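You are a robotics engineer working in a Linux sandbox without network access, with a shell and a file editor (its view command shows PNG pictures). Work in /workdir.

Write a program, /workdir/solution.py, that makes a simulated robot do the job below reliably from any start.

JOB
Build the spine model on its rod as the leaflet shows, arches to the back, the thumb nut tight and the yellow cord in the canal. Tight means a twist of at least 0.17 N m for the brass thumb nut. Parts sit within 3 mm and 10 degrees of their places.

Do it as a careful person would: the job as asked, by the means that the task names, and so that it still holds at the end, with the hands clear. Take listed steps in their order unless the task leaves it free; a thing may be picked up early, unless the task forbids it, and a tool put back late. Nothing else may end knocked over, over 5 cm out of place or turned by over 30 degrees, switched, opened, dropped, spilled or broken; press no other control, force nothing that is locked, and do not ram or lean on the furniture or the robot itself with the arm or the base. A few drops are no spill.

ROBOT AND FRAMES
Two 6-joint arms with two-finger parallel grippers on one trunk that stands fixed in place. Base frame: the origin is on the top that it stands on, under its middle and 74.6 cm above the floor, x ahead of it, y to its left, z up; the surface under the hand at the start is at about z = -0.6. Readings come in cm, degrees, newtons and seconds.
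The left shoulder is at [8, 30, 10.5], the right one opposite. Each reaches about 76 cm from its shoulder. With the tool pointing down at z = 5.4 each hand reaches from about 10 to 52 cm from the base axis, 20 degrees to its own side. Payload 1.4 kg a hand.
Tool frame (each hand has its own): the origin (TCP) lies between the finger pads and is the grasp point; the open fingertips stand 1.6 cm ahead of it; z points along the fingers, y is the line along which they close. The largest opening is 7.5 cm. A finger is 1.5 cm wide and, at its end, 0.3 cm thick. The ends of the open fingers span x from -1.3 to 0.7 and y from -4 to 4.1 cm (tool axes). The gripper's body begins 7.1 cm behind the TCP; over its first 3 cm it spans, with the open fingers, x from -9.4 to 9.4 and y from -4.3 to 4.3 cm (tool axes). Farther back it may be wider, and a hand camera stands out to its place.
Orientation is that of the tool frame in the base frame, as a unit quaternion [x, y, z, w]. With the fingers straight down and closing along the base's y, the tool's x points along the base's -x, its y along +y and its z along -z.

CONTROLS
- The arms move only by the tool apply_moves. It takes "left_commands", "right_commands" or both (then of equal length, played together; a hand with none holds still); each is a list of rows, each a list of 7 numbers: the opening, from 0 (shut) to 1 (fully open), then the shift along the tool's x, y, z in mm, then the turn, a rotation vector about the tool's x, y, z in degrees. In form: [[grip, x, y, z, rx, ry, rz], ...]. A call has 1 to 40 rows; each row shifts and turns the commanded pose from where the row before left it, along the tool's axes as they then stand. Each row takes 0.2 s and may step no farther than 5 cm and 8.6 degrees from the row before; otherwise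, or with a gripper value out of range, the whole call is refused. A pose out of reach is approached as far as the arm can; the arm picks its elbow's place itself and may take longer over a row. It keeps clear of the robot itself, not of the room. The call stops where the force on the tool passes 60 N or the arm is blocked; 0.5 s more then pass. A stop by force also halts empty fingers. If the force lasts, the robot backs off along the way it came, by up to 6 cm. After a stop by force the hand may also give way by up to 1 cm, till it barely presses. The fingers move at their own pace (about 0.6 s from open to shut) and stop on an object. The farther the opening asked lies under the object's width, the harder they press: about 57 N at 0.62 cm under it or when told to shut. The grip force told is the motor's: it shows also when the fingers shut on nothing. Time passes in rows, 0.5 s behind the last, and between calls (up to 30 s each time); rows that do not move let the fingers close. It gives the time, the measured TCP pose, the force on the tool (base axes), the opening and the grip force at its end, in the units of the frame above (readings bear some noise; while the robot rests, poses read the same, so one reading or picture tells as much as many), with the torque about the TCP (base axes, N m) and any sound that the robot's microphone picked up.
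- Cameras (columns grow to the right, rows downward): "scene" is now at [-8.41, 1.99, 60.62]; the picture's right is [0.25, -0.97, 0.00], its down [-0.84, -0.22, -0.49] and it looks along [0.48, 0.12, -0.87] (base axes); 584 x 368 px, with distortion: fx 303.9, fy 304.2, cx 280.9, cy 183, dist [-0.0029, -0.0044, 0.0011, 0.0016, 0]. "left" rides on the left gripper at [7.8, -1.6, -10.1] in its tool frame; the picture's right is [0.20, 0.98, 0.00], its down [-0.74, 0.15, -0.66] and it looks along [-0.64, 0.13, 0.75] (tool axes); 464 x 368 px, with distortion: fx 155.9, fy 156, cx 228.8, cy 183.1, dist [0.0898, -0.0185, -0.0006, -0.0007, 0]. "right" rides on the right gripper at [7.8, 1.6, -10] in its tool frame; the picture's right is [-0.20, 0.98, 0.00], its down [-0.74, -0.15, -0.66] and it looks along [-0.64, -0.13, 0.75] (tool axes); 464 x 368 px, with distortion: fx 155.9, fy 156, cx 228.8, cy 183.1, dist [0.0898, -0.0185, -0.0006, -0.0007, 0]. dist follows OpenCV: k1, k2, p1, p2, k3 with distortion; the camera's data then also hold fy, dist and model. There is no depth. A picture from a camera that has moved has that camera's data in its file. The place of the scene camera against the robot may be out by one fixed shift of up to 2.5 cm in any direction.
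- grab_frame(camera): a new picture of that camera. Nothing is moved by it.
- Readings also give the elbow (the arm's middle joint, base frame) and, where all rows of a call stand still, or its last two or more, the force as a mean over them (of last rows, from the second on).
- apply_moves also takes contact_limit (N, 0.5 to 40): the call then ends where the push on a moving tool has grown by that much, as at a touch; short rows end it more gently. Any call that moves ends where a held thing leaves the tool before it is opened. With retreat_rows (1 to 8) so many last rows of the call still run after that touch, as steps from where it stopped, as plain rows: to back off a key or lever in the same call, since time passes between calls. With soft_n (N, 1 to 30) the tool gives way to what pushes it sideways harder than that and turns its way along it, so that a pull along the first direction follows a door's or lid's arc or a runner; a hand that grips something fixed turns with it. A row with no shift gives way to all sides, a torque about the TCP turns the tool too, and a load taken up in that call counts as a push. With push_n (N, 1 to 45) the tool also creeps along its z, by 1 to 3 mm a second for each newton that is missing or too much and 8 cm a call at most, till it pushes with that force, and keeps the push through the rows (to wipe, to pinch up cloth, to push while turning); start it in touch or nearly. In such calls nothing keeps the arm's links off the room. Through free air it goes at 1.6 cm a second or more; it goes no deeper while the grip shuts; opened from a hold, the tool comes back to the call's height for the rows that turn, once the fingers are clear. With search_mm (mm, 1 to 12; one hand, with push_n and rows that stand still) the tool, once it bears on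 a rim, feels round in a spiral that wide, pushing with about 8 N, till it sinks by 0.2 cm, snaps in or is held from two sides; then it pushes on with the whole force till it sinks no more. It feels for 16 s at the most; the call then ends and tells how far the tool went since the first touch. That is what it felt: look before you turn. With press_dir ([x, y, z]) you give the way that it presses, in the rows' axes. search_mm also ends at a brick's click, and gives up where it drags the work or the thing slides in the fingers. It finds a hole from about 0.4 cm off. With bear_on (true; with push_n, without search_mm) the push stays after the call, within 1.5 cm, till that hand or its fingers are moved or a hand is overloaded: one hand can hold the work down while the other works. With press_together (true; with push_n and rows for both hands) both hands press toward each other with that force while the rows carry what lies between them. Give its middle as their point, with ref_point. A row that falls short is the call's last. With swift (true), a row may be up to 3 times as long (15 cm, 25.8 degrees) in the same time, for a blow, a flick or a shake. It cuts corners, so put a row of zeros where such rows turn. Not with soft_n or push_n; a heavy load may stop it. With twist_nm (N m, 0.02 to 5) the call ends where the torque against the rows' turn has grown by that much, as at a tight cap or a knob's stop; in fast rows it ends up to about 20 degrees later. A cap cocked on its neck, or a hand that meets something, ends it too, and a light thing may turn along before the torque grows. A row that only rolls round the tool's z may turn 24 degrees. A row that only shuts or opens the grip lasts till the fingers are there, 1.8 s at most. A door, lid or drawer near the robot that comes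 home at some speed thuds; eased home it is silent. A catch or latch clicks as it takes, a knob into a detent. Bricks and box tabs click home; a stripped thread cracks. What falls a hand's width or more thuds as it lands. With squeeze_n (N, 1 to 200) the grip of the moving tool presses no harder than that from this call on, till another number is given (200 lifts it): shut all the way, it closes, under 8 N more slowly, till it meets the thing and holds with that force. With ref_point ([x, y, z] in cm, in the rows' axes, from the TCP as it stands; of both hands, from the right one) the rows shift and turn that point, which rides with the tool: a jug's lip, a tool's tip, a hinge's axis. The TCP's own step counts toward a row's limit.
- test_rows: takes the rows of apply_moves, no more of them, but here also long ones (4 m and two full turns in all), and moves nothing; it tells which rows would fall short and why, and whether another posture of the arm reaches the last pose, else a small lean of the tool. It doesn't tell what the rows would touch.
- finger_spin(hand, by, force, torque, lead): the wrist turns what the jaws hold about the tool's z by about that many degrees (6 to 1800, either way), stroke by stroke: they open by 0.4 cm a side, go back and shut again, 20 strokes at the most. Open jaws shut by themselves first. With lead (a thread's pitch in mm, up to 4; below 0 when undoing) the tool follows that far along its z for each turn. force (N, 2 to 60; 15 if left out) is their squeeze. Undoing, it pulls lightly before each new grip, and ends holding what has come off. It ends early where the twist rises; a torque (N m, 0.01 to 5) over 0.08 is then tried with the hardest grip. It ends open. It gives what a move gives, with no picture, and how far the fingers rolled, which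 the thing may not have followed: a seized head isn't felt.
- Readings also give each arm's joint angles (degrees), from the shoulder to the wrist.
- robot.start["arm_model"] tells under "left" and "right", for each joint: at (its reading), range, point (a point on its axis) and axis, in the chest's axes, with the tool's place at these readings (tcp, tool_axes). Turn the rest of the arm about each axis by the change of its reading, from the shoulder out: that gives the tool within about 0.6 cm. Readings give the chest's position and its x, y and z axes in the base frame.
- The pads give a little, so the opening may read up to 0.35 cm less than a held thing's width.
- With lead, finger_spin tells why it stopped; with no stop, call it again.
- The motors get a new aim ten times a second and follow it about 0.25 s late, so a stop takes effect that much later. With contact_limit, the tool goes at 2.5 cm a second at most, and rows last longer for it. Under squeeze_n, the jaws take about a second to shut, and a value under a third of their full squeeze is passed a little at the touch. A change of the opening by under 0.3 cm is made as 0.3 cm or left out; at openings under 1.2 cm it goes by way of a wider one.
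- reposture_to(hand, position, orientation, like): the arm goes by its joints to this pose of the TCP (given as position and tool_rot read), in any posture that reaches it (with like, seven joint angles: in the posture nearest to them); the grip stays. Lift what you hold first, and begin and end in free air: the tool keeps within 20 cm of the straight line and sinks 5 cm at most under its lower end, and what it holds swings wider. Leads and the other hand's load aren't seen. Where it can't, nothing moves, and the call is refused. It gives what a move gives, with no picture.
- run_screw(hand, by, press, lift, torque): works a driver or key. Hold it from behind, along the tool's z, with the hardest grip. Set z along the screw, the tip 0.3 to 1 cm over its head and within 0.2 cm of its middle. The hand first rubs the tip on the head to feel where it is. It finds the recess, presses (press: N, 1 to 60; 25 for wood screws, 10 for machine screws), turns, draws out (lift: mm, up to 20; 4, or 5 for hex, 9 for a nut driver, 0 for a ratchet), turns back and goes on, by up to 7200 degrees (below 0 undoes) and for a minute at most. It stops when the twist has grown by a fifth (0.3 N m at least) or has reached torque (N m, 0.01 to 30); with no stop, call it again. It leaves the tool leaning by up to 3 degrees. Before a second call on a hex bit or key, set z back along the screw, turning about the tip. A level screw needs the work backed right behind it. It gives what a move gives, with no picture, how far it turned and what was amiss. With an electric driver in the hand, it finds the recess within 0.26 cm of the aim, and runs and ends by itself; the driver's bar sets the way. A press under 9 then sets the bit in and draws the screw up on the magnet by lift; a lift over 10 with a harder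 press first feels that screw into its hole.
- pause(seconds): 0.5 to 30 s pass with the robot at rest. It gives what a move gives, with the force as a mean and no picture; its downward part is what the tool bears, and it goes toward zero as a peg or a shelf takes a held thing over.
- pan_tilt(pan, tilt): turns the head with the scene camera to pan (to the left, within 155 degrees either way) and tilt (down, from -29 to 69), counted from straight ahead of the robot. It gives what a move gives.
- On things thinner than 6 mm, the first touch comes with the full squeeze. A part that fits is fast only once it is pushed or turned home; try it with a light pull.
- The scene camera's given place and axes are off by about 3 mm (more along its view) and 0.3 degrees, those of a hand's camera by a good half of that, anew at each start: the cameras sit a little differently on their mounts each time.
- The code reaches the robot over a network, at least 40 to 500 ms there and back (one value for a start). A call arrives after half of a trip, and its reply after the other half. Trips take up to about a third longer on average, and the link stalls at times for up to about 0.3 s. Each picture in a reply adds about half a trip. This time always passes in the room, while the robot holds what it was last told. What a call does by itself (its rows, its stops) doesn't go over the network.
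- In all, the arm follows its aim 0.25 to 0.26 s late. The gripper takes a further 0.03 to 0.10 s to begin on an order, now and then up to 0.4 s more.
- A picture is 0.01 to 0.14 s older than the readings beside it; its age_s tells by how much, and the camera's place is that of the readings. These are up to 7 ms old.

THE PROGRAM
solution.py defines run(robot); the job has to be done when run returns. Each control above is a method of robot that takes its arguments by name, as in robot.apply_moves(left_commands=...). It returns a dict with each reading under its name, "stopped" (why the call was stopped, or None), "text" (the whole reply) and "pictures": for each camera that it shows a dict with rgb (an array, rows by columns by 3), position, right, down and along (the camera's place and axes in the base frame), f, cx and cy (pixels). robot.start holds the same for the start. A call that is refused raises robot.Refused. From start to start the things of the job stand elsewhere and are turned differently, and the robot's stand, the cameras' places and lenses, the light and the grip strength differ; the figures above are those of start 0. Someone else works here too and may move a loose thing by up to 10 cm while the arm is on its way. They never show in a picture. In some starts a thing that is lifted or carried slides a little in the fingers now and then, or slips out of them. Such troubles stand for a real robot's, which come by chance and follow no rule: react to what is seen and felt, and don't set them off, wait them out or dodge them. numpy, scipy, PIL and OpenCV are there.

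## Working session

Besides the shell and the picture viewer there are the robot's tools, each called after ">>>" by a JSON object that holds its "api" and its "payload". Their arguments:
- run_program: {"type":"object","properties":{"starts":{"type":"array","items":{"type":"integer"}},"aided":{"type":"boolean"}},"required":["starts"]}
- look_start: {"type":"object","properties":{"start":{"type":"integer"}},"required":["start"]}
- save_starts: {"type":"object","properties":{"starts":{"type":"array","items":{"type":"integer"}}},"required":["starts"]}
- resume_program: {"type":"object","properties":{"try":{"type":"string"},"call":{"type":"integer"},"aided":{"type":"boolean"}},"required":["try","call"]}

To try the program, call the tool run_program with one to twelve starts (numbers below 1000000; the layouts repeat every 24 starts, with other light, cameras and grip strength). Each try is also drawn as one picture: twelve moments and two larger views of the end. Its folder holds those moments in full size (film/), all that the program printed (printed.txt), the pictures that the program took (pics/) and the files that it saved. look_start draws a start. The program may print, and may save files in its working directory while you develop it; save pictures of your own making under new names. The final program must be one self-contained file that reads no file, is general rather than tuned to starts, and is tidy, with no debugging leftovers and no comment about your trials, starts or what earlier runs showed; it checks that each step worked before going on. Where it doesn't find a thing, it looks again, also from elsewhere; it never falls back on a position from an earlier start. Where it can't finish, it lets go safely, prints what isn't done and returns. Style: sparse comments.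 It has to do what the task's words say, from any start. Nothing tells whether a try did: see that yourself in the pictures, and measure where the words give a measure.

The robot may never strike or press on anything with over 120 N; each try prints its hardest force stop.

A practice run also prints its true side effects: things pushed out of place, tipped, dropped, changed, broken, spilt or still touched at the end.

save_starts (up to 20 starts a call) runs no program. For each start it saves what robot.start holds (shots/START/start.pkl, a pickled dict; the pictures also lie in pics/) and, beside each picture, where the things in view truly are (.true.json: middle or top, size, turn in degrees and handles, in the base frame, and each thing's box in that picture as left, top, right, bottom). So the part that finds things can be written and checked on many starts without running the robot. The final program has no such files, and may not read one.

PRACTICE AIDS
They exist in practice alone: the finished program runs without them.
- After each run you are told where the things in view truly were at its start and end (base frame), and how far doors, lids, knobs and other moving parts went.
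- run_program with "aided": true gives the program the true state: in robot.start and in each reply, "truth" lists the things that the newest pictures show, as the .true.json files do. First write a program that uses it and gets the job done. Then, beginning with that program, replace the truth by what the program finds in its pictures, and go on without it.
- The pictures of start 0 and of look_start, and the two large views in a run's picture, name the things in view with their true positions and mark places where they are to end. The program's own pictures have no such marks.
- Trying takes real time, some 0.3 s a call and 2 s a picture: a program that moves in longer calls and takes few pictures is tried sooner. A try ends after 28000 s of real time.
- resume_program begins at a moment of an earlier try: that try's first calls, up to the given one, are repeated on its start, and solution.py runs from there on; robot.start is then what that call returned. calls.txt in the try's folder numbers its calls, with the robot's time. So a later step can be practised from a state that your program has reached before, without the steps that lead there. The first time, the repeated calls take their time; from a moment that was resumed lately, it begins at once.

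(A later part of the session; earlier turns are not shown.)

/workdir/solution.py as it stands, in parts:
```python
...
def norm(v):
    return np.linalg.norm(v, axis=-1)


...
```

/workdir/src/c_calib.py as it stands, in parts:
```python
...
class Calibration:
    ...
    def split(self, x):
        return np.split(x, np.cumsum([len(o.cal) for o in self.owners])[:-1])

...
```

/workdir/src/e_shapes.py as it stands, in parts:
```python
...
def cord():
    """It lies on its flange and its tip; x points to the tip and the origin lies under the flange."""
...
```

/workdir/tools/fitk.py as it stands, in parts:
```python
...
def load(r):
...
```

>>> {"api": "run_program", "payload": {"starts": [376,377,378,379,380,381,382,383,384,385,386,387]}}

```text
start 376: the program ran to its end; ended at 1188 s after 718 calls; force stops 0; side effects: none; picture: runs/072_start376/film.png
truly, at the start (base frame, cm): spinal disc middle [20.0, 2.8, -0.5], turned -116.0 degrees; red tipped vertebra middle [36.2, 46.2, 0.4], turned -72.0 degrees; spinal disc middle [23.0, -5.3, -0.5], turned -133.0 degrees; spinal disc middle [48.3, 0.5, -0.5], turned -13.0 degrees; yellow tipped vertebra middle [30.6, 64.1, 0.4], turned -7.0 degrees; spinal disc middle [34.7, -5.4, -0.5], turned -75.0 degrees; green tipped vertebra middle [38.8, 32.6, 0.4], turned -70.0 degrees; spinal disc middle [25.6, -19.3, -0.5], turned -31.0 degrees; blue tipped vertebra middle [42.1, 60.1, 0.3], turned 163.0 degrees; spinal disc middle [49.5, 15.0, -0.5], turned 8.0 degrees; purple tipped vertebra middle [10.8, 54.6, 0.3], turned 14.0 degrees; black collar middle [24.1, -12.5, -0.4], turned -151.0 degrees; spinal cord model middle [23.6, -6.8, 0.4], turned -128.0 degrees; brass thumb nut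 middle [15.0, -11.2, -0.2], turned 20.0 degrees; cord holder middle [40.0, -23.4, 3.0], turned -93.0 degrees; spine stand middle [33.6, 15.9, 12.8], turned -93.0 degrees
truly, at the end (base frame, cm): spinal disc middle [32.2, 15.9, 14.9], turned -97.0 degrees; red tipped vertebra middle [34.9, 15.7, 6.8], turned -95.0 degrees; spinal disc middle [32.2, 15.9, 18.1], turned -97.0 degrees; orange tipped vertebra middle [34.9, 15.7, 10.1], turned -95.0 degrees; yellow tipped vertebra middle [35.0, 15.7, 13.3], turned -96.0 degrees; spinal disc middle [32.2, 15.9, 11.7], turned -96.0 degrees; green tipped vertebra middle [35.0, 15.6, 16.5], turned -97.0 degrees; spinal disc middle [32.2, 16.0, 21.2], turned 83.0 degrees; blue tipped vertebra middle [35.0, 15.6, 19.7], turned -97.0 degrees; spinal disc middle [32.2, 15.9, 5.1], turned 86.0 degrees; purple tipped vertebra middle [35.0, 15.6, 22.8], turned -97.0 degrees; black collar middle [32.2, 16.0, 24.3], turned -74.0 degrees; spinal cord model middle [35.0, 15.9, 21.1], turned 93.0 degrees; brass thumb nut middle [32.2, 15.9, 25.4], turned -154.0 degrees
The model is built.

start 377: the program ran to its end; ended at 1373 s after 805 calls; force stops 0; side effects: none; picture: runs/072_start377/film.png
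truly, at the start (base frame, cm): spinal disc middle [35.8, -1.7, 0.0], turned -106.0 degrees; red tipped vertebra middle [43.1, 50.8, 0.8], turned 84.0 degrees; spinal disc middle [24.9, -34.8, 0.0], turned 37.0 degrees; orange tipped vertebra middle [23.3, 27.9, 0.8], turned -21.0 degrees; spinal disc middle [50.8, 2.3, 0.0], turned -147.0 degrees; yellow tipped vertebra middle [31.1, 63.6, 0.8], turned -9.0 degrees; spinal disc middle [31.7, -16.5, 0.0], turned -102.0 degrees; green tipped vertebra middle [19.6, 16.6, 0.8], turned 88.0 degrees; spinal disc middle [56.2, -4.6, 0.0], turned 160.0 degrees; blue tipped vertebra middle [45.1, 62.8, 0.8], turned 94.0 degrees; spinal disc middle [20.8, -18.9, 0.0], turned -44.0 degrees; purple tipped vertebra middle [32.7, 40.3, 0.7], turned -17.0 degrees; black collar middle [7.1, -6.2, 0.0], turned 131.0 degrees; spinal cord model middle [43.8, -31.1, 0.4], turned 83.0 degrees; brass thumb nut middle [26.6, -28.7, 0.3], turned 20.0 degrees; cord holder middle [41.6, -24.3, 3.5], turned -96.0 degrees
truly, at the end (base frame, cm): spinal disc middle [36.5, 15.6, 12.1], turned -99.0 degrees; red tipped vertebra middle [39.1, 15.1, 7.2], turned -99.0 degrees; spinal disc middle [36.4, 15.5, 21.7], turned 79.0 degrees; orange tipped vertebra middle [39.2, 15.2, 10.5], turned -98.0 degrees; spinal disc middle [36.5, 15.6, 5.5], turned -97.0 degrees; yellow tipped vertebra middle [39.2, 15.1, 13.7], turned -99.0 degrees; spinal disc middle [36.5, 15.5, 15.3], turned -99.0 degrees; green tipped vertebra middle [39.2, 15.1, 16.9], turned -99.0 degrees; spinal disc middle [36.4, 15.6, 8.8], turned -98.0 degrees; blue tipped vertebra middle [39.2, 15.1, 20.1], turned -100.0 degrees; spinal disc middle [36.5, 15.6, 18.5], turned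 79.0 degrees; purple tipped vertebra middle [39.2, 15.1, 23.2], turned -100.0 degrees; black collar middle [36.4, 15.6, 24.7], turned -69.0 degrees; spinal cord model middle [39.3, 15.3, 21.5], turned 92.0 degrees; brass thumb nut middle [36.4, 15.5, 25.8], turned -124.0 degrees
Trouble: the yellow sticks on the rod
Trouble: the yellow sticks on the rod
The model is built.

start 378: the program ran to its end; ended at 1589 s after 814 calls; force stops 0; side effects: none; picture: runs/072_start378/film.png
truly, at the start (base frame, cm): spinal disc middle [29.4, -59.7, 0.3], turned 86.0 degrees; red tipped vertebra middle [39.1, 12.8, 1.1], turned -107.0 degrees; spinal disc middle [28.6, -38.2, 0.3], turned -70.0 degrees; orange tipped vertebra middle [20.1, -16.0, 1.1], turned 171.0 degrees; spinal disc middle [48.4, -31.1, 0.3], turned 46.0 degrees; yellow tipped vertebra middle [23.1, 29.9, 1.1], turned 73.0 degrees; spinal disc middle [34.1, 0.4, 0.3], turned -95.0 degrees; green tipped vertebra middle [43.3, -3.7, 1.1], turned -20.0 degrees; spinal disc middle [19.7, -67.1, 0.3], turned -26.0 degrees; blue tipped vertebra middle [34.7, 31.0, 1.1], turned -1.0 degrees; spinal disc middle [48.9, -39.5, 0.3], turned -98.0 degrees; purple tipped vertebra middle [17.2, 11.8, 1.0], turned -161.0 degrees; spinal cord model middle [19.8, -66.2, 1.1], turned -95.0 degrees; brass thumb nut middle [21.4, -52.6, 0.6], turned -88.0 degrees; spine stand middle [36.4, -18.7, 13.5], turned -94.0 degrees; cord holder middle [42.1, -58.2, 3.8], turned -94.0 degrees
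truly, at the end (base frame, cm): spinal disc middle [35.1, -18.6, 18.8], turned 85.0 degrees; red tipped vertebra middle [37.9, -18.8, 7.5], turned -95.0 degrees; spinal disc middle [35.2, -18.6, 15.6], turned -95.0 degrees; orange tipped vertebra middle [37.9, -18.8, 10.8], turned -95.0 degrees; yellow tipped vertebra middle [38.0, -18.8, 14.0], turned -95.0 degrees; spinal disc middle [35.2, -18.6, 12.4], turned -94.0 degrees; green tipped vertebra middle [37.9, -18.8, 17.3], turned -95.0 degrees; spinal disc middle [35.1, -18.6, 22.0], turned 85.0 degrees; blue tipped vertebra middle [38.0, -18.9, 20.4], turned -95.0 degrees; spinal disc middle [35.2, -18.6, 9.1], turned -94.0 degrees; purple tipped vertebra middle [38.0, -18.9, 23.5], turned -97.0 degrees; black collar middle [35.1, -18.6, 25.0], turned 153.0 degrees; spinal cord model middle [37.9, -19.1, 21.8], turned 95.0 degrees; brass thumb nut middle [35.2, -18.6, 26.2], turned 108.0 degrees
Trouble: the left arm stopped: stopped in row 6 (left hand): the held thing left the tool; the commanded pose is now the measured one
The model is built.

start 379: the program ran to its end; ended at 1388 s after 840 calls; force stops 0; side effects: none; picture: runs/072_start379/film.png
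truly, at the start (base frame, cm): spinal disc middle [37.0, -10.4, 0.3], turned -87.0 degrees; red tipped vertebra middle [18.4, 20.2, 1.1], turned 136.0 degrees; spinal disc middle [17.6, -16.7, 0.3], turned 173.0 degrees; orange tipped vertebra middle [21.4, 54.7, 1.1], turned 43.0 degrees; spinal disc middle [27.6, -16.0, 0.3], turned -34.0 degrees; yellow tipped vertebra middle [34.4, 47.8, 1.1], turned 74.0 degrees; spinal disc middle [52.3, 8.1, 0.3], turned -63.0 degrees; green tipped vertebra middle [41.2, 35.5, 1.1], turned 89.0 degrees; spinal disc middle [30.6, -27.0, 0.3], turned -111.0 degrees; blue tipped vertebra middle [39.9, 63.8, 1.1], turned 89.0 degrees; spinal disc middle [53.6, -5.3, 0.3], turned -166.0 degrees; purple tipped vertebra middle [19.9, 33.4, 1.0], turned -57.0 degrees; black collar middle [45.4, -14.1, 0.3], turned 144.0 degrees; spinal cord model middle [24.5, -16.4, 0.7], turned 17.0 degrees; brass thumb nut middle [43.7, -2.8, 0.6], turned -167.0 degrees; cord holder middle [40.6, -25.7, 3.8], turned -96.0 degrees
truly, at the end (base frame, cm): spinal disc middle [35.4, 14.1, 12.4], turned 83.0 degrees; red tipped vertebra middle [38.0, 13.7, 7.5], turned -98.0 degrees; spinal disc middle [35.4, 14.1, 18.8], turned -97.0 degrees; orange tipped vertebra middle [38.1, 13.8, 10.8], turned -97.0 degrees; spinal disc middle [35.3, 14.0, 15.6], turned 83.0 degrees; yellow tipped vertebra middle [38.1, 13.8, 14.0], turned -97.0 degrees; spinal disc middle [35.4, 14.0, 5.8], turned 83.0 degrees; green tipped vertebra middle [38.1, 13.6, 17.2], turned -99.0 degrees; spinal disc middle [35.3, 14.1, 22.0], turned 81.0 degrees; blue tipped vertebra middle [38.1, 13.7, 20.4], turned -97.0 degrees; spinal disc middle [35.3, 14.1, 9.1], turned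 -97.0 degrees; purple tipped vertebra middle [38.1, 13.7, 23.5], turned -98.0 degrees; black collar middle [35.3, 14.2, 25.0], turned -173.0 degrees; spinal cord model middle [38.0, 13.4, 21.8], turned 131.0 degrees; brass thumb nut middle [35.3, 14.1, 26.1], turned -31.0 degrees
Trouble: the left arm stopped: stopped in row 3 (left hand): the held thing left the tool; the commanded pose is now the measured one
Trouble: the left arm stopped: stopped in row 4 (left hand): the held thing left the tool; the commanded pose is now the measured one
The model is built.

start 380: the program ran to its end; ended at 1379 s after 745 calls; force stops 0; side effects: none; picture: runs/072_start380/film.png
truly, at the start (base frame, cm): spinal disc middle [33.7, -39.2, -0.5], turned 153.0 degrees; red tipped vertebra middle [31.7, 18.4, 0.3], turned -47.0 degrees; spinal disc middle [56.8, -24.7, -0.5], turned 162.0 degrees; orange tipped vertebra middle [25.7, 2.0, 0.3], turned -163.0 degrees; spinal disc middle [11.6, -19.2, -0.5], turned -88.0 degrees; yellow tipped vertebra middle [7.3, 12.1, 0.3], turned -78.0 degrees; spinal disc middle [21.2, -8.6, -0.5], turned -89.0 degrees; green tipped vertebra middle [39.3, 6.6, 0.3], turned -58.0 degrees; spinal disc middle [31.0, -27.2, -0.5], turned -27.0 degrees; blue tipped vertebra middle [22.8, 34.0, 0.3], turned 66.0 degrees; spinal disc middle [37.8, -65.0, -0.5], turned 87.0 degrees; purple tipped vertebra middle [9.7, -2.1, 0.2], turned -173.0 degrees; black collar middle [23.0, -19.4, -0.5], turned -32.0 degrees; spinal cord model middle [32.4, -44.4, -0.1], turned 157.0 degrees; brass thumb nut middle [41.7, -40.9, -0.2], turned 51.0 degrees; spine stand middle [35.6, -12.0, 12.7], turned -80.0 degrees
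truly, at the end (base frame, cm): spinal disc middle [34.4, -12.2, 14.8], turned -83.0 degrees; red tipped vertebra middle [37.0, -11.8, 6.7], turned -81.0 degrees; orange tipped vertebra middle [37.1, -11.8, 10.0], turned -81.0 degrees; spinal disc middle [34.4, -12.2, 18.0], turned -84.0 degrees; yellow tipped vertebra middle [37.1, -11.8, 13.3], turned -82.0 degrees; spinal disc middle [34.4, -12.2, 11.6], turned -83.0 degrees; green tipped vertebra middle [37.2, -11.9, 16.5], turned -83.0 degrees; spinal disc middle [34.5, -12.2, 8.3], turned -81.0 degrees; blue tipped vertebra middle [37.2, -11.8, 19.6], turned -82.0 degrees; spinal disc middle [34.4, -12.2, 21.2], turned 95.0 degrees; purple tipped vertebra middle [37.2, -11.9, 22.7], turned -84.0 degrees; black collar middle [34.3, -12.1, 24.2], turned -99.0 degrees; spinal cord model middle [37.3, -11.9, 21.0], turned 90.0 degrees; brass thumb nut middle [34.4, -12.2, 25.4], turned -176.0 degrees
The model is built.

start 381: the program ran to its end; ended at 1302 s after 644 calls; force stops 0; side effects: none; picture: runs/072_start381/film.png
truly, at the start (base frame, cm): spinal disc middle [36.8, -6.6, 0.0], turned -92.0 degrees; red tipped vertebra middle [42.1, 54.2, 0.8], turned -47.0 degrees; spinal disc middle [14.6, -8.4, 0.0], turned 141.0 degrees; orange tipped vertebra middle [28.6, 36.1, 0.8], turned 0.0 degrees; spinal disc middle [30.5, -20.2, 0.0], turned 0.0 degrees; yellow tipped vertebra middle [24.6, 64.0, 0.8], turned -27.0 degrees; spinal disc middle [26.1, 6.2, 0.0], turned 134.0 degrees; green tipped vertebra middle [41.7, 37.9, 0.8], turned -48.0 degrees; spinal disc middle [9.0, 5.5, 0.0], turned -123.0 degrees; blue tipped vertebra middle [37.6, 71.3, 0.8], turned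 -5.0 degrees; spinal disc middle [21.1, -24.8, 0.0], turned -178.0 degrees; purple tipped vertebra middle [21.6, 50.4, 0.7], turned 82.0 degrees; black collar middle [23.3, 19.0, 0.0], turned 93.0 degrees; spinal cord model middle [52.4, -3.4, 0.4], turned -121.0 degrees; brass thumb nut middle [44.9, 5.7, 0.3], turned 122.0 degrees; spine stand middle [35.4, 20.1, 13.2], turned -90.0 degrees
truly, at the end (base frame, cm): spinal disc middle [33.8, 20.3, 8.9], turned -91.0 degrees; red tipped vertebra middle [36.5, 20.1, 7.2], turned -92.0 degrees; spinal disc middle [33.8, 20.2, 18.6], turned -91.0 degrees; orange tipped vertebra middle [36.6, 20.1, 10.5], turned -92.0 degrees; spinal disc middle [33.8, 20.3, 15.4], turned 89.0 degrees; yellow tipped vertebra middle [36.5, 20.1, 13.8], turned -92.0 degrees; spinal disc middle [33.8, 20.3, 5.6], turned -91.0 degrees; green tipped vertebra middle [36.6, 20.1, 17.0], turned -92.0 degrees; spinal disc middle [33.8, 20.3, 12.2], turned -91.0 degrees; blue tipped vertebra middle [36.6, 20.2, 20.2], turned -92.0 degrees; spinal disc middle [33.8, 20.3, 21.7], turned -91.0 degrees; purple tipped vertebra middle [36.6, 20.2, 23.3], turned -92.0 degrees; black collar middle [33.7, 20.3, 24.8], turned 156.0 degrees; spinal cord model middle [36.6, 20.5, 21.6], turned 41.0 degrees; brass thumb nut middle [33.8, 20.2, 25.9], turned 113.0 degrees
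The model is built.

start 382: the program ran to its end; ended at 1293 s after 717 calls; force stops 0; side effects: none; picture: runs/072_start382/film.png
truly, at the start (base frame, cm): spinal disc middle [29.4, -7.1, 0.2], turned 71.0 degrees; red tipped vertebra middle [38.3, 27.8, 1.0], turned -159.0 degrees; spinal disc middle [40.9, -23.3, 0.2], turned 98.0 degrees; orange tipped vertebra middle [22.0, 10.0, 1.0], turned 59.0 degrees; spinal disc middle [13.8, -0.7, 0.2], turned -37.0 degrees; yellow tipped vertebra middle [47.2, 58.2, 1.0], turned 158.0 degrees; spinal disc middle [24.3, -14.5, 0.2], turned 117.0 degrees; green tipped vertebra middle [20.6, 26.9, 1.0], turned -127.0 degrees; spinal disc middle [13.9, -24.5, 0.2], turned -102.0 degrees; blue tipped vertebra middle [45.0, 46.0, 1.0], turned 62.0 degrees; spinal disc middle [22.5, -32.7, 0.2], turned 54.0 degrees; purple tipped vertebra middle [21.6, 47.0, 0.9], turned -142.0 degrees; black collar middle [5.5, -8.5, 0.2], turned -130.0 degrees; spinal cord model middle [39.5, -13.5, 0.6], turned 59.0 degrees; brass thumb nut middle [49.4, -9.3, 0.5], turned -100.0 degrees; cord holder middle [33.3, -19.1, 3.7], turned -96.0 degrees
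truly, at the end (base frame, cm): spinal disc middle [36.2, 10.1, 5.8], turned 71.0 degrees; red tipped vertebra middle [38.6, 9.1, 7.4], turned -111.0 degrees; spinal disc middle [36.1, 10.1, 9.1], turned -111.0 degrees; orange tipped vertebra middle [38.7, 9.3, 10.7], turned -108.0 degrees; spinal disc middle [36.1, 10.1, 15.6], turned 72.0 degrees; yellow tipped vertebra middle [38.7, 9.2, 14.0], turned -109.0 degrees; spinal disc middle [36.1, 10.1, 12.4], turned 73.0 degrees; green tipped vertebra middle [38.7, 9.3, 17.2], turned -107.0 degrees; spinal disc middle [36.1, 10.1, 21.9], turned 72.0 degrees; blue tipped vertebra middle [38.8, 9.3, 20.4], turned -107.0 degrees; spinal disc middle [36.1, 10.1, 18.8], turned -108.0 degrees; purple tipped vertebra middle [38.9, 9.3, 23.5], turned -107.0 degrees; black collar middle [36.1, 10.1, 25.0], turned 4.0 degrees; spinal cord model middle [38.7, 9.5, 21.8], turned 82.0 degrees; brass thumb nut middle [36.1, 10.0, 26.1], turned -130.0 degrees
The model is built.

start 383: the program ran to its end; ended at 1367 s after 816 calls; force stops 0; side effects: none; picture: runs/072_start383/film.png
truly, at the start (base frame, cm): spinal disc middle [34.2, -3.8, -0.1], turned 39.0 degrees; red tipped vertebra middle [43.8, 39.5, 0.8], turned -32.0 degrees; spinal disc middle [51.9, -7.6, -0.1], turned -19.0 degrees; orange tipped vertebra middle [20.8, 59.8, 0.8], turned 64.0 degrees; spinal disc middle [23.3, -15.1, -0.1], turned 144.0 degrees; yellow tipped vertebra middle [32.9, 54.7, 0.8], turned -85.0 degrees; spinal disc middle [38.7, -11.1, -0.1], turned -6.0 degrees; green tipped vertebra middle [19.2, 18.8, 0.7], turned 49.0 degrees; spinal disc middle [42.1, -5.1, -0.1], turned 12.0 degrees; blue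 tipped vertebra middle [48.9, 54.0, 0.7], turned 90.0 degrees; spinal disc middle [51.2, 12.3, -0.1], turned 127.0 degrees; purple tipped vertebra middle [20.4, 37.8, 0.6], turned -75.0 degrees; black collar middle [42.6, -16.9, 0.0], turned 159.0 degrees; spinal cord model middle [30.6, -15.7, 0.3], turned -56.0 degrees; brass thumb nut middle [27.4, -1.2, 0.2], turned 42.0 degrees; cord holder middle [38.5, -25.4, 3.4], turned -97.0 degrees
truly, at the end (base frame, cm): spinal disc middle [34.1, 14.5, 15.3], turned 81.0 degrees; red tipped vertebra middle [36.7, 14.0, 7.2], turned -100.0 degrees; spinal disc middle [34.0, 14.5, 12.1], turned 81.0 degrees; orange tipped vertebra middle [36.8, 14.1, 10.4], turned -98.0 degrees; spinal disc middle [34.1, 14.5, 21.6], turned -99.0 degrees; yellow tipped vertebra middle [36.8, 14.0, 13.7], turned -99.0 degrees; spinal disc middle [34.0, 14.5, 18.5], turned 80.0 degrees; green tipped vertebra middle [36.8, 14.0, 16.9], turned -98.0 degrees; spinal disc middle [34.1, 14.5, 8.8], turned 80.0 degrees; blue tipped vertebra middle [36.8, 14.1, 20.1], turned -98.0 degrees; purple tipped vertebra middle [36.8, 14.0, 23.1], turned -99.0 degrees; black collar middle [34.0, 14.5, 24.7], turned -159.0 degrees; spinal cord model middle [36.9, 14.3, 21.5], turned 77.0 degrees; brass thumb nut middle [34.0, 14.5, 25.8], turned -143.0 degrees
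Trouble: the fingers missed the disc
The model is built.

start 384: the program ran to its end; ended at 1405 s after 843 calls; force stops 0; side effects: none; picture: runs/072_start384/film.png
truly, at the start (base frame, cm): spinal disc middle [20.5, 6.4, -0.2], turned 174.0 degrees; red tipped vertebra middle [49.5, 34.4, 0.7], turned -99.0 degrees; spinal disc middle [49.1, -5.6, -0.2], turned -106.0 degrees; orange tipped vertebra middle [35.1, 53.5, 0.7], turned 113.0 degrees; spinal disc middle [7.3, -9.5, -0.2], turned -15.0 degrees; yellow tipped vertebra middle [50.2, 50.3, 0.7], turned 163.0 degrees; spinal disc middle [21.1, -4.6, -0.2], turned -164.0 degrees; green tipped vertebra middle [19.6, 24.2, 0.6], turned 169.0 degrees; spinal disc middle [38.6, -13.0, -0.2], turned -90.0 degrees; blue tipped vertebra middle [28.3, 40.0, 0.6], turned 29.0 degrees; spinal disc middle [59.0, -17.0, -0.2], turned 144.0 degrees; purple tipped vertebra middle [33.2, 25.8, 0.5], turned 73.0 degrees; black collar middle [30.4, -28.0, -0.1], turned 123.0 degrees; spinal cord model middle [10.6, -12.1, 0.2], turned -6.0 degrees; brass thumb nut middle [41.4, -19.5, 0.1], turned 130.0 degrees; cord holder middle [39.2, -29.1, 3.3], turned -102.0 degrees
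truly, at the end (base frame, cm): spinal disc middle [37.7, 11.0, 15.2], turned -103.0 degrees; red tipped vertebra middle [40.3, 10.5, 7.1], turned -103.0 degrees; spinal disc middle [37.7, 11.1, 5.4], turned -102.0 degrees; orange tipped vertebra middle [40.3, 10.4, 10.4], turned -103.0 degrees; spinal disc middle [37.7, 11.1, 21.5], turned -104.0 degrees; yellow tipped vertebra middle [40.4, 10.4, 13.6], turned -104.0 degrees; spinal disc middle [37.7, 11.1, 18.4], turned -104.0 degrees; green tipped vertebra middle [40.4, 10.4, 16.8], turned -105.0 degrees; spinal disc middle [37.7, 11.0, 8.7], turned -104.0 degrees; blue tipped vertebra middle [40.4, 10.4, 20.0], turned -104.0 degrees; spinal disc middle [37.7, 11.0, 12.0], turned -102.0 degrees; purple tipped vertebra middle [40.4, 10.3, 23.0], turned -105.0 degrees; black collar middle [37.6, 11.1, 24.6], turned -129.0 degrees; spinal cord model middle [40.5, 10.6, 21.4], turned 68.0 degrees; brass thumb nut middle [37.7, 11.0, 25.7], turned -74.0 degrees
Trouble: the fingers missed the disc
The model is built.

start 385: the program ran to its end; ended at 1276 s after 771 calls; force stops 0; side effects: none; picture: runs/072_start385/film.png
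truly, at the start (base frame, cm): spinal disc middle [52.7, -10.1, -0.5], turned 99.0 degrees; red tipped vertebra middle [39.9, 24.0, 0.3], turned -81.0 degrees; spinal disc middle [25.5, -21.4, -0.5], turned -128.0 degrees; orange tipped vertebra middle [17.3, -1.0, 0.3], turned -101.0 degrees; spinal disc middle [46.0, -27.2, -0.5], turned -111.0 degrees; yellow tipped vertebra middle [29.5, 42.5, 0.3], turned 102.0 degrees; spinal disc middle [51.6, -19.6, -0.5], turned 35.0 degrees; green tipped vertebra middle [41.4, 11.8, 0.3], turned 47.0 degrees; spinal disc middle [13.4, -20.1, -0.5], turned 13.0 degrees; blue tipped vertebra middle [12.7, 16.9, 0.3], turned -145.0 degrees; spinal disc middle [55.2, -26.0, -0.5], turned 176.0 degrees; purple tipped vertebra middle [25.3, 14.5, 0.2], turned -57.0 degrees; black collar middle [31.3, -39.3, -0.5], turned 46.0 degrees; spinal cord model middle [46.4, -36.1, -0.1], turned 113.0 degrees; brass thumb nut middle [37.1, -34.7, -0.2], turned 160.0 degrees; leaflet middle [59.2, 24.3, 12.3], turned -77.0 degrees
truly, at the end (base frame, cm): spinal disc middle [38.2, -6.9, 5.0], turned 102.0 degrees; red tipped vertebra middle [40.9, -6.3, 6.7], turned -78.0 degrees; spinal disc middle [38.3, -6.9, 18.0], turned -80.0 degrees; orange tipped vertebra middle [40.9, -6.3, 10.0], turned -79.0 degrees; spinal disc middle [38.3, -6.8, 14.8], turned -79.0 degrees; yellow tipped vertebra middle [40.9, -6.3, 13.2], turned -79.0 degrees; spinal disc middle [38.2, -6.9, 8.3], turned 102.0 degrees; green tipped vertebra middle [41.0, -6.4, 16.4], turned -80.0 degrees; spinal disc middle [38.2, -6.8, 21.2], turned 100.0 degrees; blue tipped vertebra middle [41.0, -6.4, 19.6], turned -80.0 degrees; spinal disc middle [38.3, -6.9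, 11.6], turned -80.0 degrees; purple tipped vertebra middle [41.0, -6.3, 22.7], turned -80.0 degrees; black collar middle [38.2, -6.8, 24.2], turned 75.0 degrees; spinal cord model middle [41.1, -6.4, 21.0], turned 115.0 degrees; brass thumb nut middle [38.3, -6.9, 25.3], turned -34.0 degrees
The model is built.

start 386: the program ran to its end; ended at 1273 s after 737 calls; force stops 0; side effects: none; picture: runs/072_start386/film.png
truly, at the start (base frame, cm): spinal disc middle [44.4, -10.3, -0.4], turned 6.0 degrees; red tipped vertebra middle [35.8, 12.0, 0.4], turned -106.0 degrees; spinal disc middle [54.2, -19.7, -0.4], turned -131.0 degrees; orange tipped vertebra middle [11.2, -10.1, 0.4], turned 12.0 degrees; spinal disc middle [8.7, -49.5, -0.4], turned -73.0 degrees; yellow tipped vertebra middle [20.5, 34.0, 0.4], turned -102.0 degrees; spinal disc middle [20.4, -2.9, -0.4], turned -98.0 degrees; green tipped vertebra middle [20.5, 6.9, 0.4], turned -8.0 degrees; spinal disc middle [58.7, -48.3, -0.4], turned -45.0 degrees; blue tipped vertebra middle [33.5, 27.8, 0.4], turned -26.0 degrees; spinal disc middle [30.0, -53.1, -0.4], turned 143.0 degrees; purple tipped vertebra middle [17.7, 19.3, 0.3], turned 46.0 degrees; black collar middle [35.8, -27.5, -0.4], turned -124.0 degrees; spinal cord model middle [23.8, -42.1, 0.0], turned -105.0 degrees; brass thumb nut middle [49.0, -30.0, -0.1], turned -79.0 degrees; leaflet middle [54.7, 16.8, 12.4], turned -86.0 degrees
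truly, at the end (base frame, cm): red tipped vertebra middle [33.6, -9.7, 6.8], turned -86.0 degrees; spinal disc middle [30.9, -9.9, 8.5], turned -86.0 degrees; orange tipped vertebra middle [33.7, -9.8, 10.1], turned -87.0 degrees; spinal disc middle [31.0, -9.9, 21.3], turned -87.0 degrees; yellow tipped vertebra middle [33.7, -9.8, 13.4], turned -87.0 degrees; spinal disc middle [30.9, -9.9, 11.8], turned 94.0 degrees; green tipped vertebra middle [33.7, -9.8, 16.6], turned -88.0 degrees; spinal disc middle [31.0, -9.9, 15.0], turned -87.0 degrees; blue tipped vertebra middle [33.8, -9.7, 19.8], turned -88.0 degrees; spinal disc middle [30.9, -9.8, 18.2], turned 93.0 degrees; purple tipped vertebra middle [33.8, -9.8, 22.9], turned -87.0 degrees; black collar middle [30.9, -9.8, 24.4], turned -121.0 degrees; spinal cord model middle [33.6, -9.5, 21.2], turned 101.0 degrees; brass thumb nut middle [31.0, -9.9, 25.5], turned -83.0 degrees
Trouble: the fingers missed the cord
Trouble: the right arm stopped: fell short
The model is built.

start 387: the program ran to its end; ended at 1221 s after 673 calls; force stops 0; side effects: none; picture: runs/072_start387/film.png
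truly, at the start (base frame, cm): spinal disc middle [24.0, -5.4, -0.4], turned 79.0 degrees; red tipped vertebra middle [28.6, 49.2, 0.5], turned -156.0 degrees; spinal disc middle [41.2, 0.1, -0.4], turned -82.0 degrees; orange tipped vertebra middle [20.3, 34.1, 0.5], turned 82.0 degrees; spinal disc middle [21.7, 2.0, -0.4], turned -174.0 degrees; yellow tipped vertebra middle [27.3, 63.2, 0.5], turned 158.0 degrees; spinal disc middle [21.2, 9.6, -0.4], turned 115.0 degrees; green tipped vertebra middle [11.3, 53.9, 0.4], turned 82.0 degrees; spinal disc middle [4.1, -11.9, -0.4], turned 71.0 degrees; blue tipped vertebra middle [42.4, 61.5, 0.4], turned -27.0 degrees; spinal disc middle [59.7, 13.0, -0.4], turned 44.0 degrees; purple tipped vertebra middle [34.9, 36.6, 0.3], turned -64.0 degrees; black collar middle [27.9, -17.0, -0.3], turned -121.0 degrees; spinal cord model middle [31.4, -11.1, 0.0], turned 105.0 degrees; brass thumb nut middle [53.1, -10.9, -0.1], turned 68.0 degrees; cord holder middle [44.3, -20.0, 3.1], turned -88.0 degrees
truly, at the end (base frame, cm): spinal disc middle [33.4, 18.6, 18.2], turned 93.0 degrees; red tipped vertebra middle [36.0, 18.7, 6.9], turned -88.0 degrees; spinal disc middle [33.3, 18.6, 8.5], turned -88.0 degrees; orange tipped vertebra middle [36.1, 18.7, 10.2], turned -88.0 degrees; spinal disc middle [33.4, 18.6, 15.0], turned -86.0 degrees; yellow tipped vertebra middle [36.1, 18.7, 13.4], turned -88.0 degrees; spinal disc middle [33.4, 18.6, 11.8], turned 93.0 degrees; green tipped vertebra middle [36.1, 18.7, 16.7], turned -88.0 degrees; spinal disc middle [33.3, 18.6, 21.4], turned -87.0 degrees; blue tipped vertebra middle [36.1, 18.8, 19.8], turned -87.0 degrees; spinal disc middle [33.3, 18.5, 5.2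], turned 93.0 degrees; purple tipped vertebra middle [36.2, 18.8, 22.9], turned -87.0 degrees; black collar middle [33.3, 18.6, 24.4], turned -44.0 degrees; spinal cord model middle [36.0, 19.0, 21.2], turned 138.0 degrees; brass thumb nut middle [33.3, 18.6, 25.6], turned 156.0 degrees
Trouble: the right arm stopped: stopped in row 21 (right hand): the arm was blocked (arm near the robot's body); the commanded pose is now the measured one
The model is built.
```

View /workdir/v/a.png

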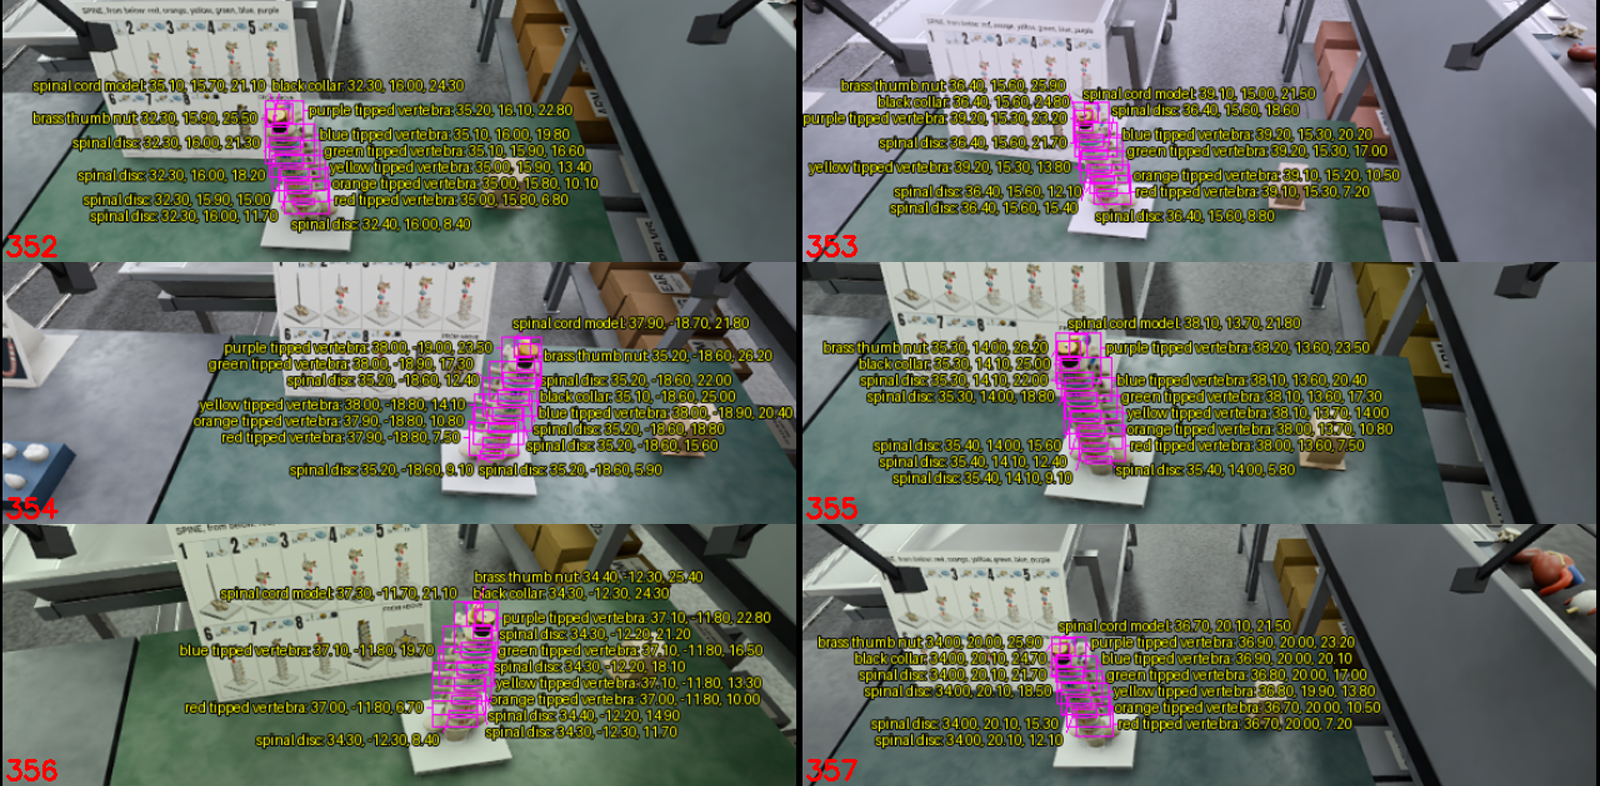

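View /workdir/v/b.png

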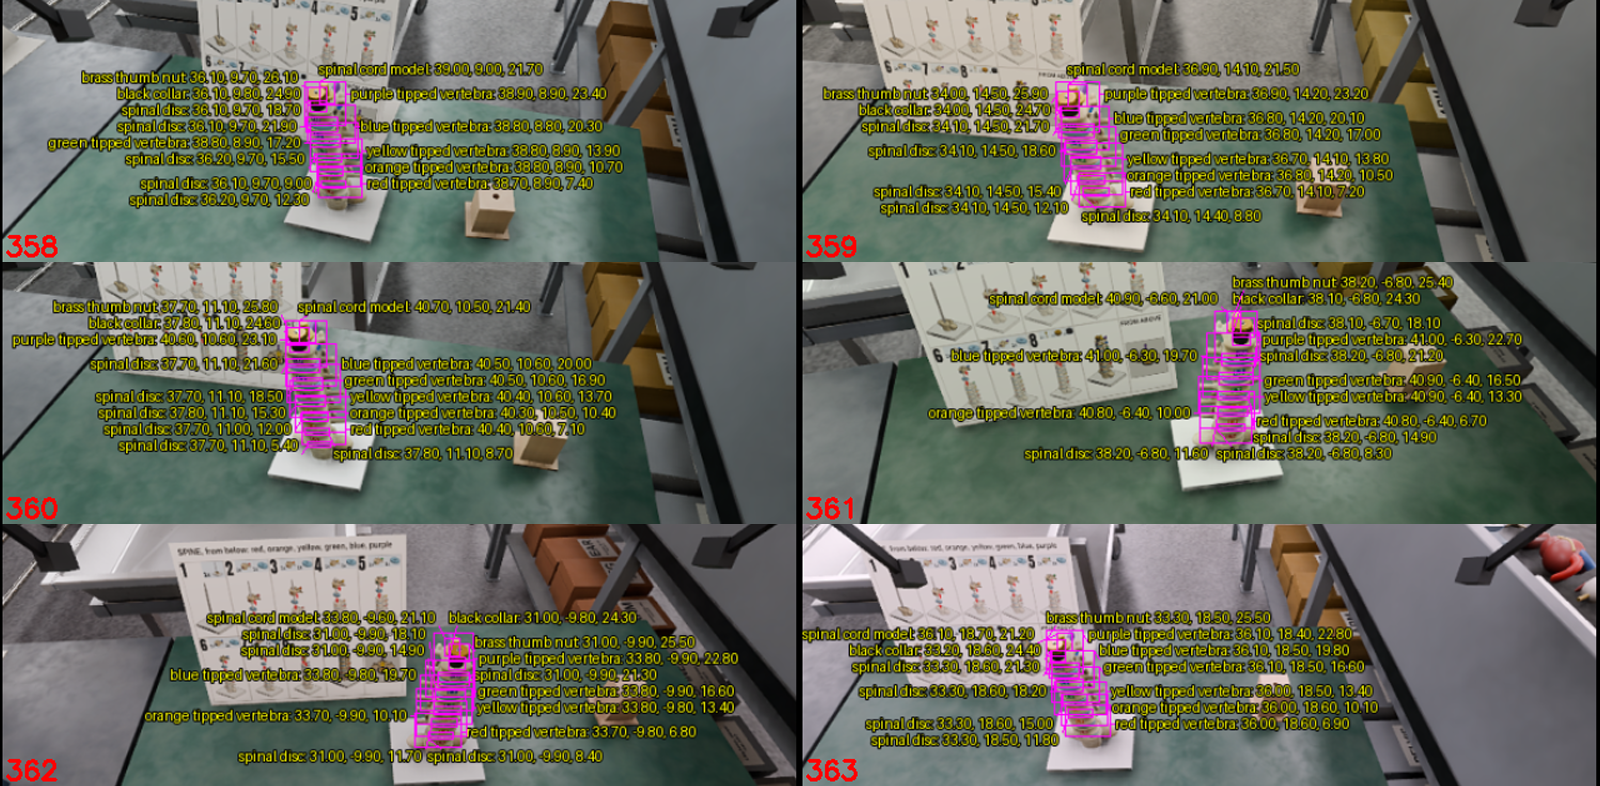

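```bash
cd /workdir && cat > /tmp/m2.py <<'E'
import numpy as np
h=lambda y:np.array([np.cos(np.radians(y+90)),np.sin(np.radians(y+90))])
# rod xy, yaw of lowest listed disc, cord xy
N={376:((32.2,15.92),-94,(35.0,15.9)),377:((36.46,15.56),-97,(39.3,15.3)),378:((35.17,-18.6),-94,(37.9,-19.1)),379:((35.34,14.07),-97,(38.0,13.4)),
380:((34.42,-12.2),-81,(37.3,-11.9)),381:((33.8,20.27),-91,(36.6,20.5)),382:((36.11,10.09),-109,(38.7,9.5)),383:((34.05,14.5),-100,(36.9,14.3)),
384:((37.7,11.04),-102,(40.5,10.6)),385:((38.26,-6.87),-78,(41.1,-6.4)),386:((30.95,-9.88),-86,(33.6,-9.5)),387:((33.34,18.59),-87,(36.0,19.0))}
print({k:round(float(10*np.linalg.norm(np.array(c)-r-2.8*h(y))),1) for k,(r,y,c) in N.items()})
# rod xy, mean of red and orange middles (gives the heading), cord xy
O={352:((32.32,15.97),(35.0,15.8),(35.1,15.7)),353:((36.4,15.6),(39.1,15.25),(39.1,15.0)),354:((35.2,-18.6),(37.9,-18.8),(37.9,-18.7)),355:((35.36,14.03),(38.0,13.65),(38.1,13.7)),
356:((34.33,-12.25),(37.0,-11.8),(37.3,-11.7)),357:((34.0,20.08),(36.7,20.0),(36.7,20.1)),358:((36.13,9.7),(38.75,8.9),(39.0,9.0)),359:((34.08,14.48),(36.75,14.15),(36.9,14.1)),
360:((37.73,11.08),(40.35,10.55),(40.7,10.5)),361:((38.18,-6.78),(40.8,-6.4),(40.9,-6.6)),362:((31.0,-9.9),(33.7,-9.85),(33.8,-9.6)),363:((33.3,18.55),(36.0,18.6),(36.1,18.7))}
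u=lambda v:v/np.linalg.norm(v)
print({k:round(float(10*np.linalg.norm(np.array(c)-r-2.8*u(np.array(v)-r))),1) for k,(r,v,c) in O.items()})
E
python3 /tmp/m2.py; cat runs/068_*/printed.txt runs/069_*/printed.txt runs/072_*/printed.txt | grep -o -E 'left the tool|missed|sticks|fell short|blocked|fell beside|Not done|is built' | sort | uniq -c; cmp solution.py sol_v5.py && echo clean
```

```text
{376: 1.8, 377: 1.0, 378: 3.1, 379: 3.5, 380: 1.8, 381: 2.8, 382: 3.3, 383: 3.0, 384: 1.5, 385: 1.5, 386: 2.3, 387: 3.0}
{352: 0.9, 353: 2.5, 354: 1.4, 355: 0.8, 356: 2.3, 357: 1.4, 358: 2.3, 359: 0.6, 360: 2.3, 361: 2.3, 362: 2.5, 363: 1.0}
      1 blocked
      3 fell short
     36 is built
     11 left the tool
      5 missed
      4 sticks
clean
```

```bash
cd /workdir && cat > /tmp/s2.py <<'E'
import re,glob,numpy as np,pickle
V=lambda s:np.array(s.replace(',',' ').split(),float);S=[]
for f in glob.glob('runs/071_*/printed.txt'):
    for l in open(f):
        if ' X drop' in l and l.split()[3] in '0124':
            a,b,t=[V(s) for s in re.findall(r'\[([^\]]*)\]',l)];c=.049*t.mean();S+=[(s*(a[1]-c),b[0],s*(b[1]-c)) for s in(1,-1)]
S=np.array(S);R=[r for r in pickle.load(open('v/cord.pkl','rb')) if r['z']<-4];tw=np.array([.049*r['tw'][3:].mean() for r in R]);g=np.random.default_rng(0)
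for side in'lr':
    y=np.array([r['y']-.049*r['tw'][3:].mean() for r in R if r['side']==side]);print(side,len(y),'left %.2f right %.2f'%(np.mean(y>.12),np.mean(y<-.12)))
for bias in(-.15,-.1,-.05,0,.05,.1,.15):
    c=g.choice(tw,8000);d=bias+g.normal(0,.1,8000)-c;k=(-.5*((d[:,None]-S[:,0])/.03)**2+g.gumbel(size=(8000,len(S)))).argmax(1)
    e=np.hypot(S[k,1]-2.8,S[k,2]+c);print('bias %+.2f miss %.2f left %.2f right %.2f'%(bias,np.mean(e>.305),np.mean(S[k,2]>.12),np.mean(S[k,2]<-.12)))
E
python3 /tmp/s2.py
```

```text
l 40 left 0.62 right 0.17
r 16 left 0.38 right 0.44
bias -0.15 miss 0.29 left 0.20 right 0.59
bias -0.10 miss 0.24 left 0.27 right 0.49
bias -0.05 miss 0.20 left 0.35 right 0.40
bias +0.00 miss 0.19 left 0.43 right 0.32
bias +0.05 miss 0.18 left 0.54 right 0.23
bias +0.10 miss 0.18 left 0.62 right 0.17
bias +0.15 miss 0.19 left 0.70 right 0.14
```

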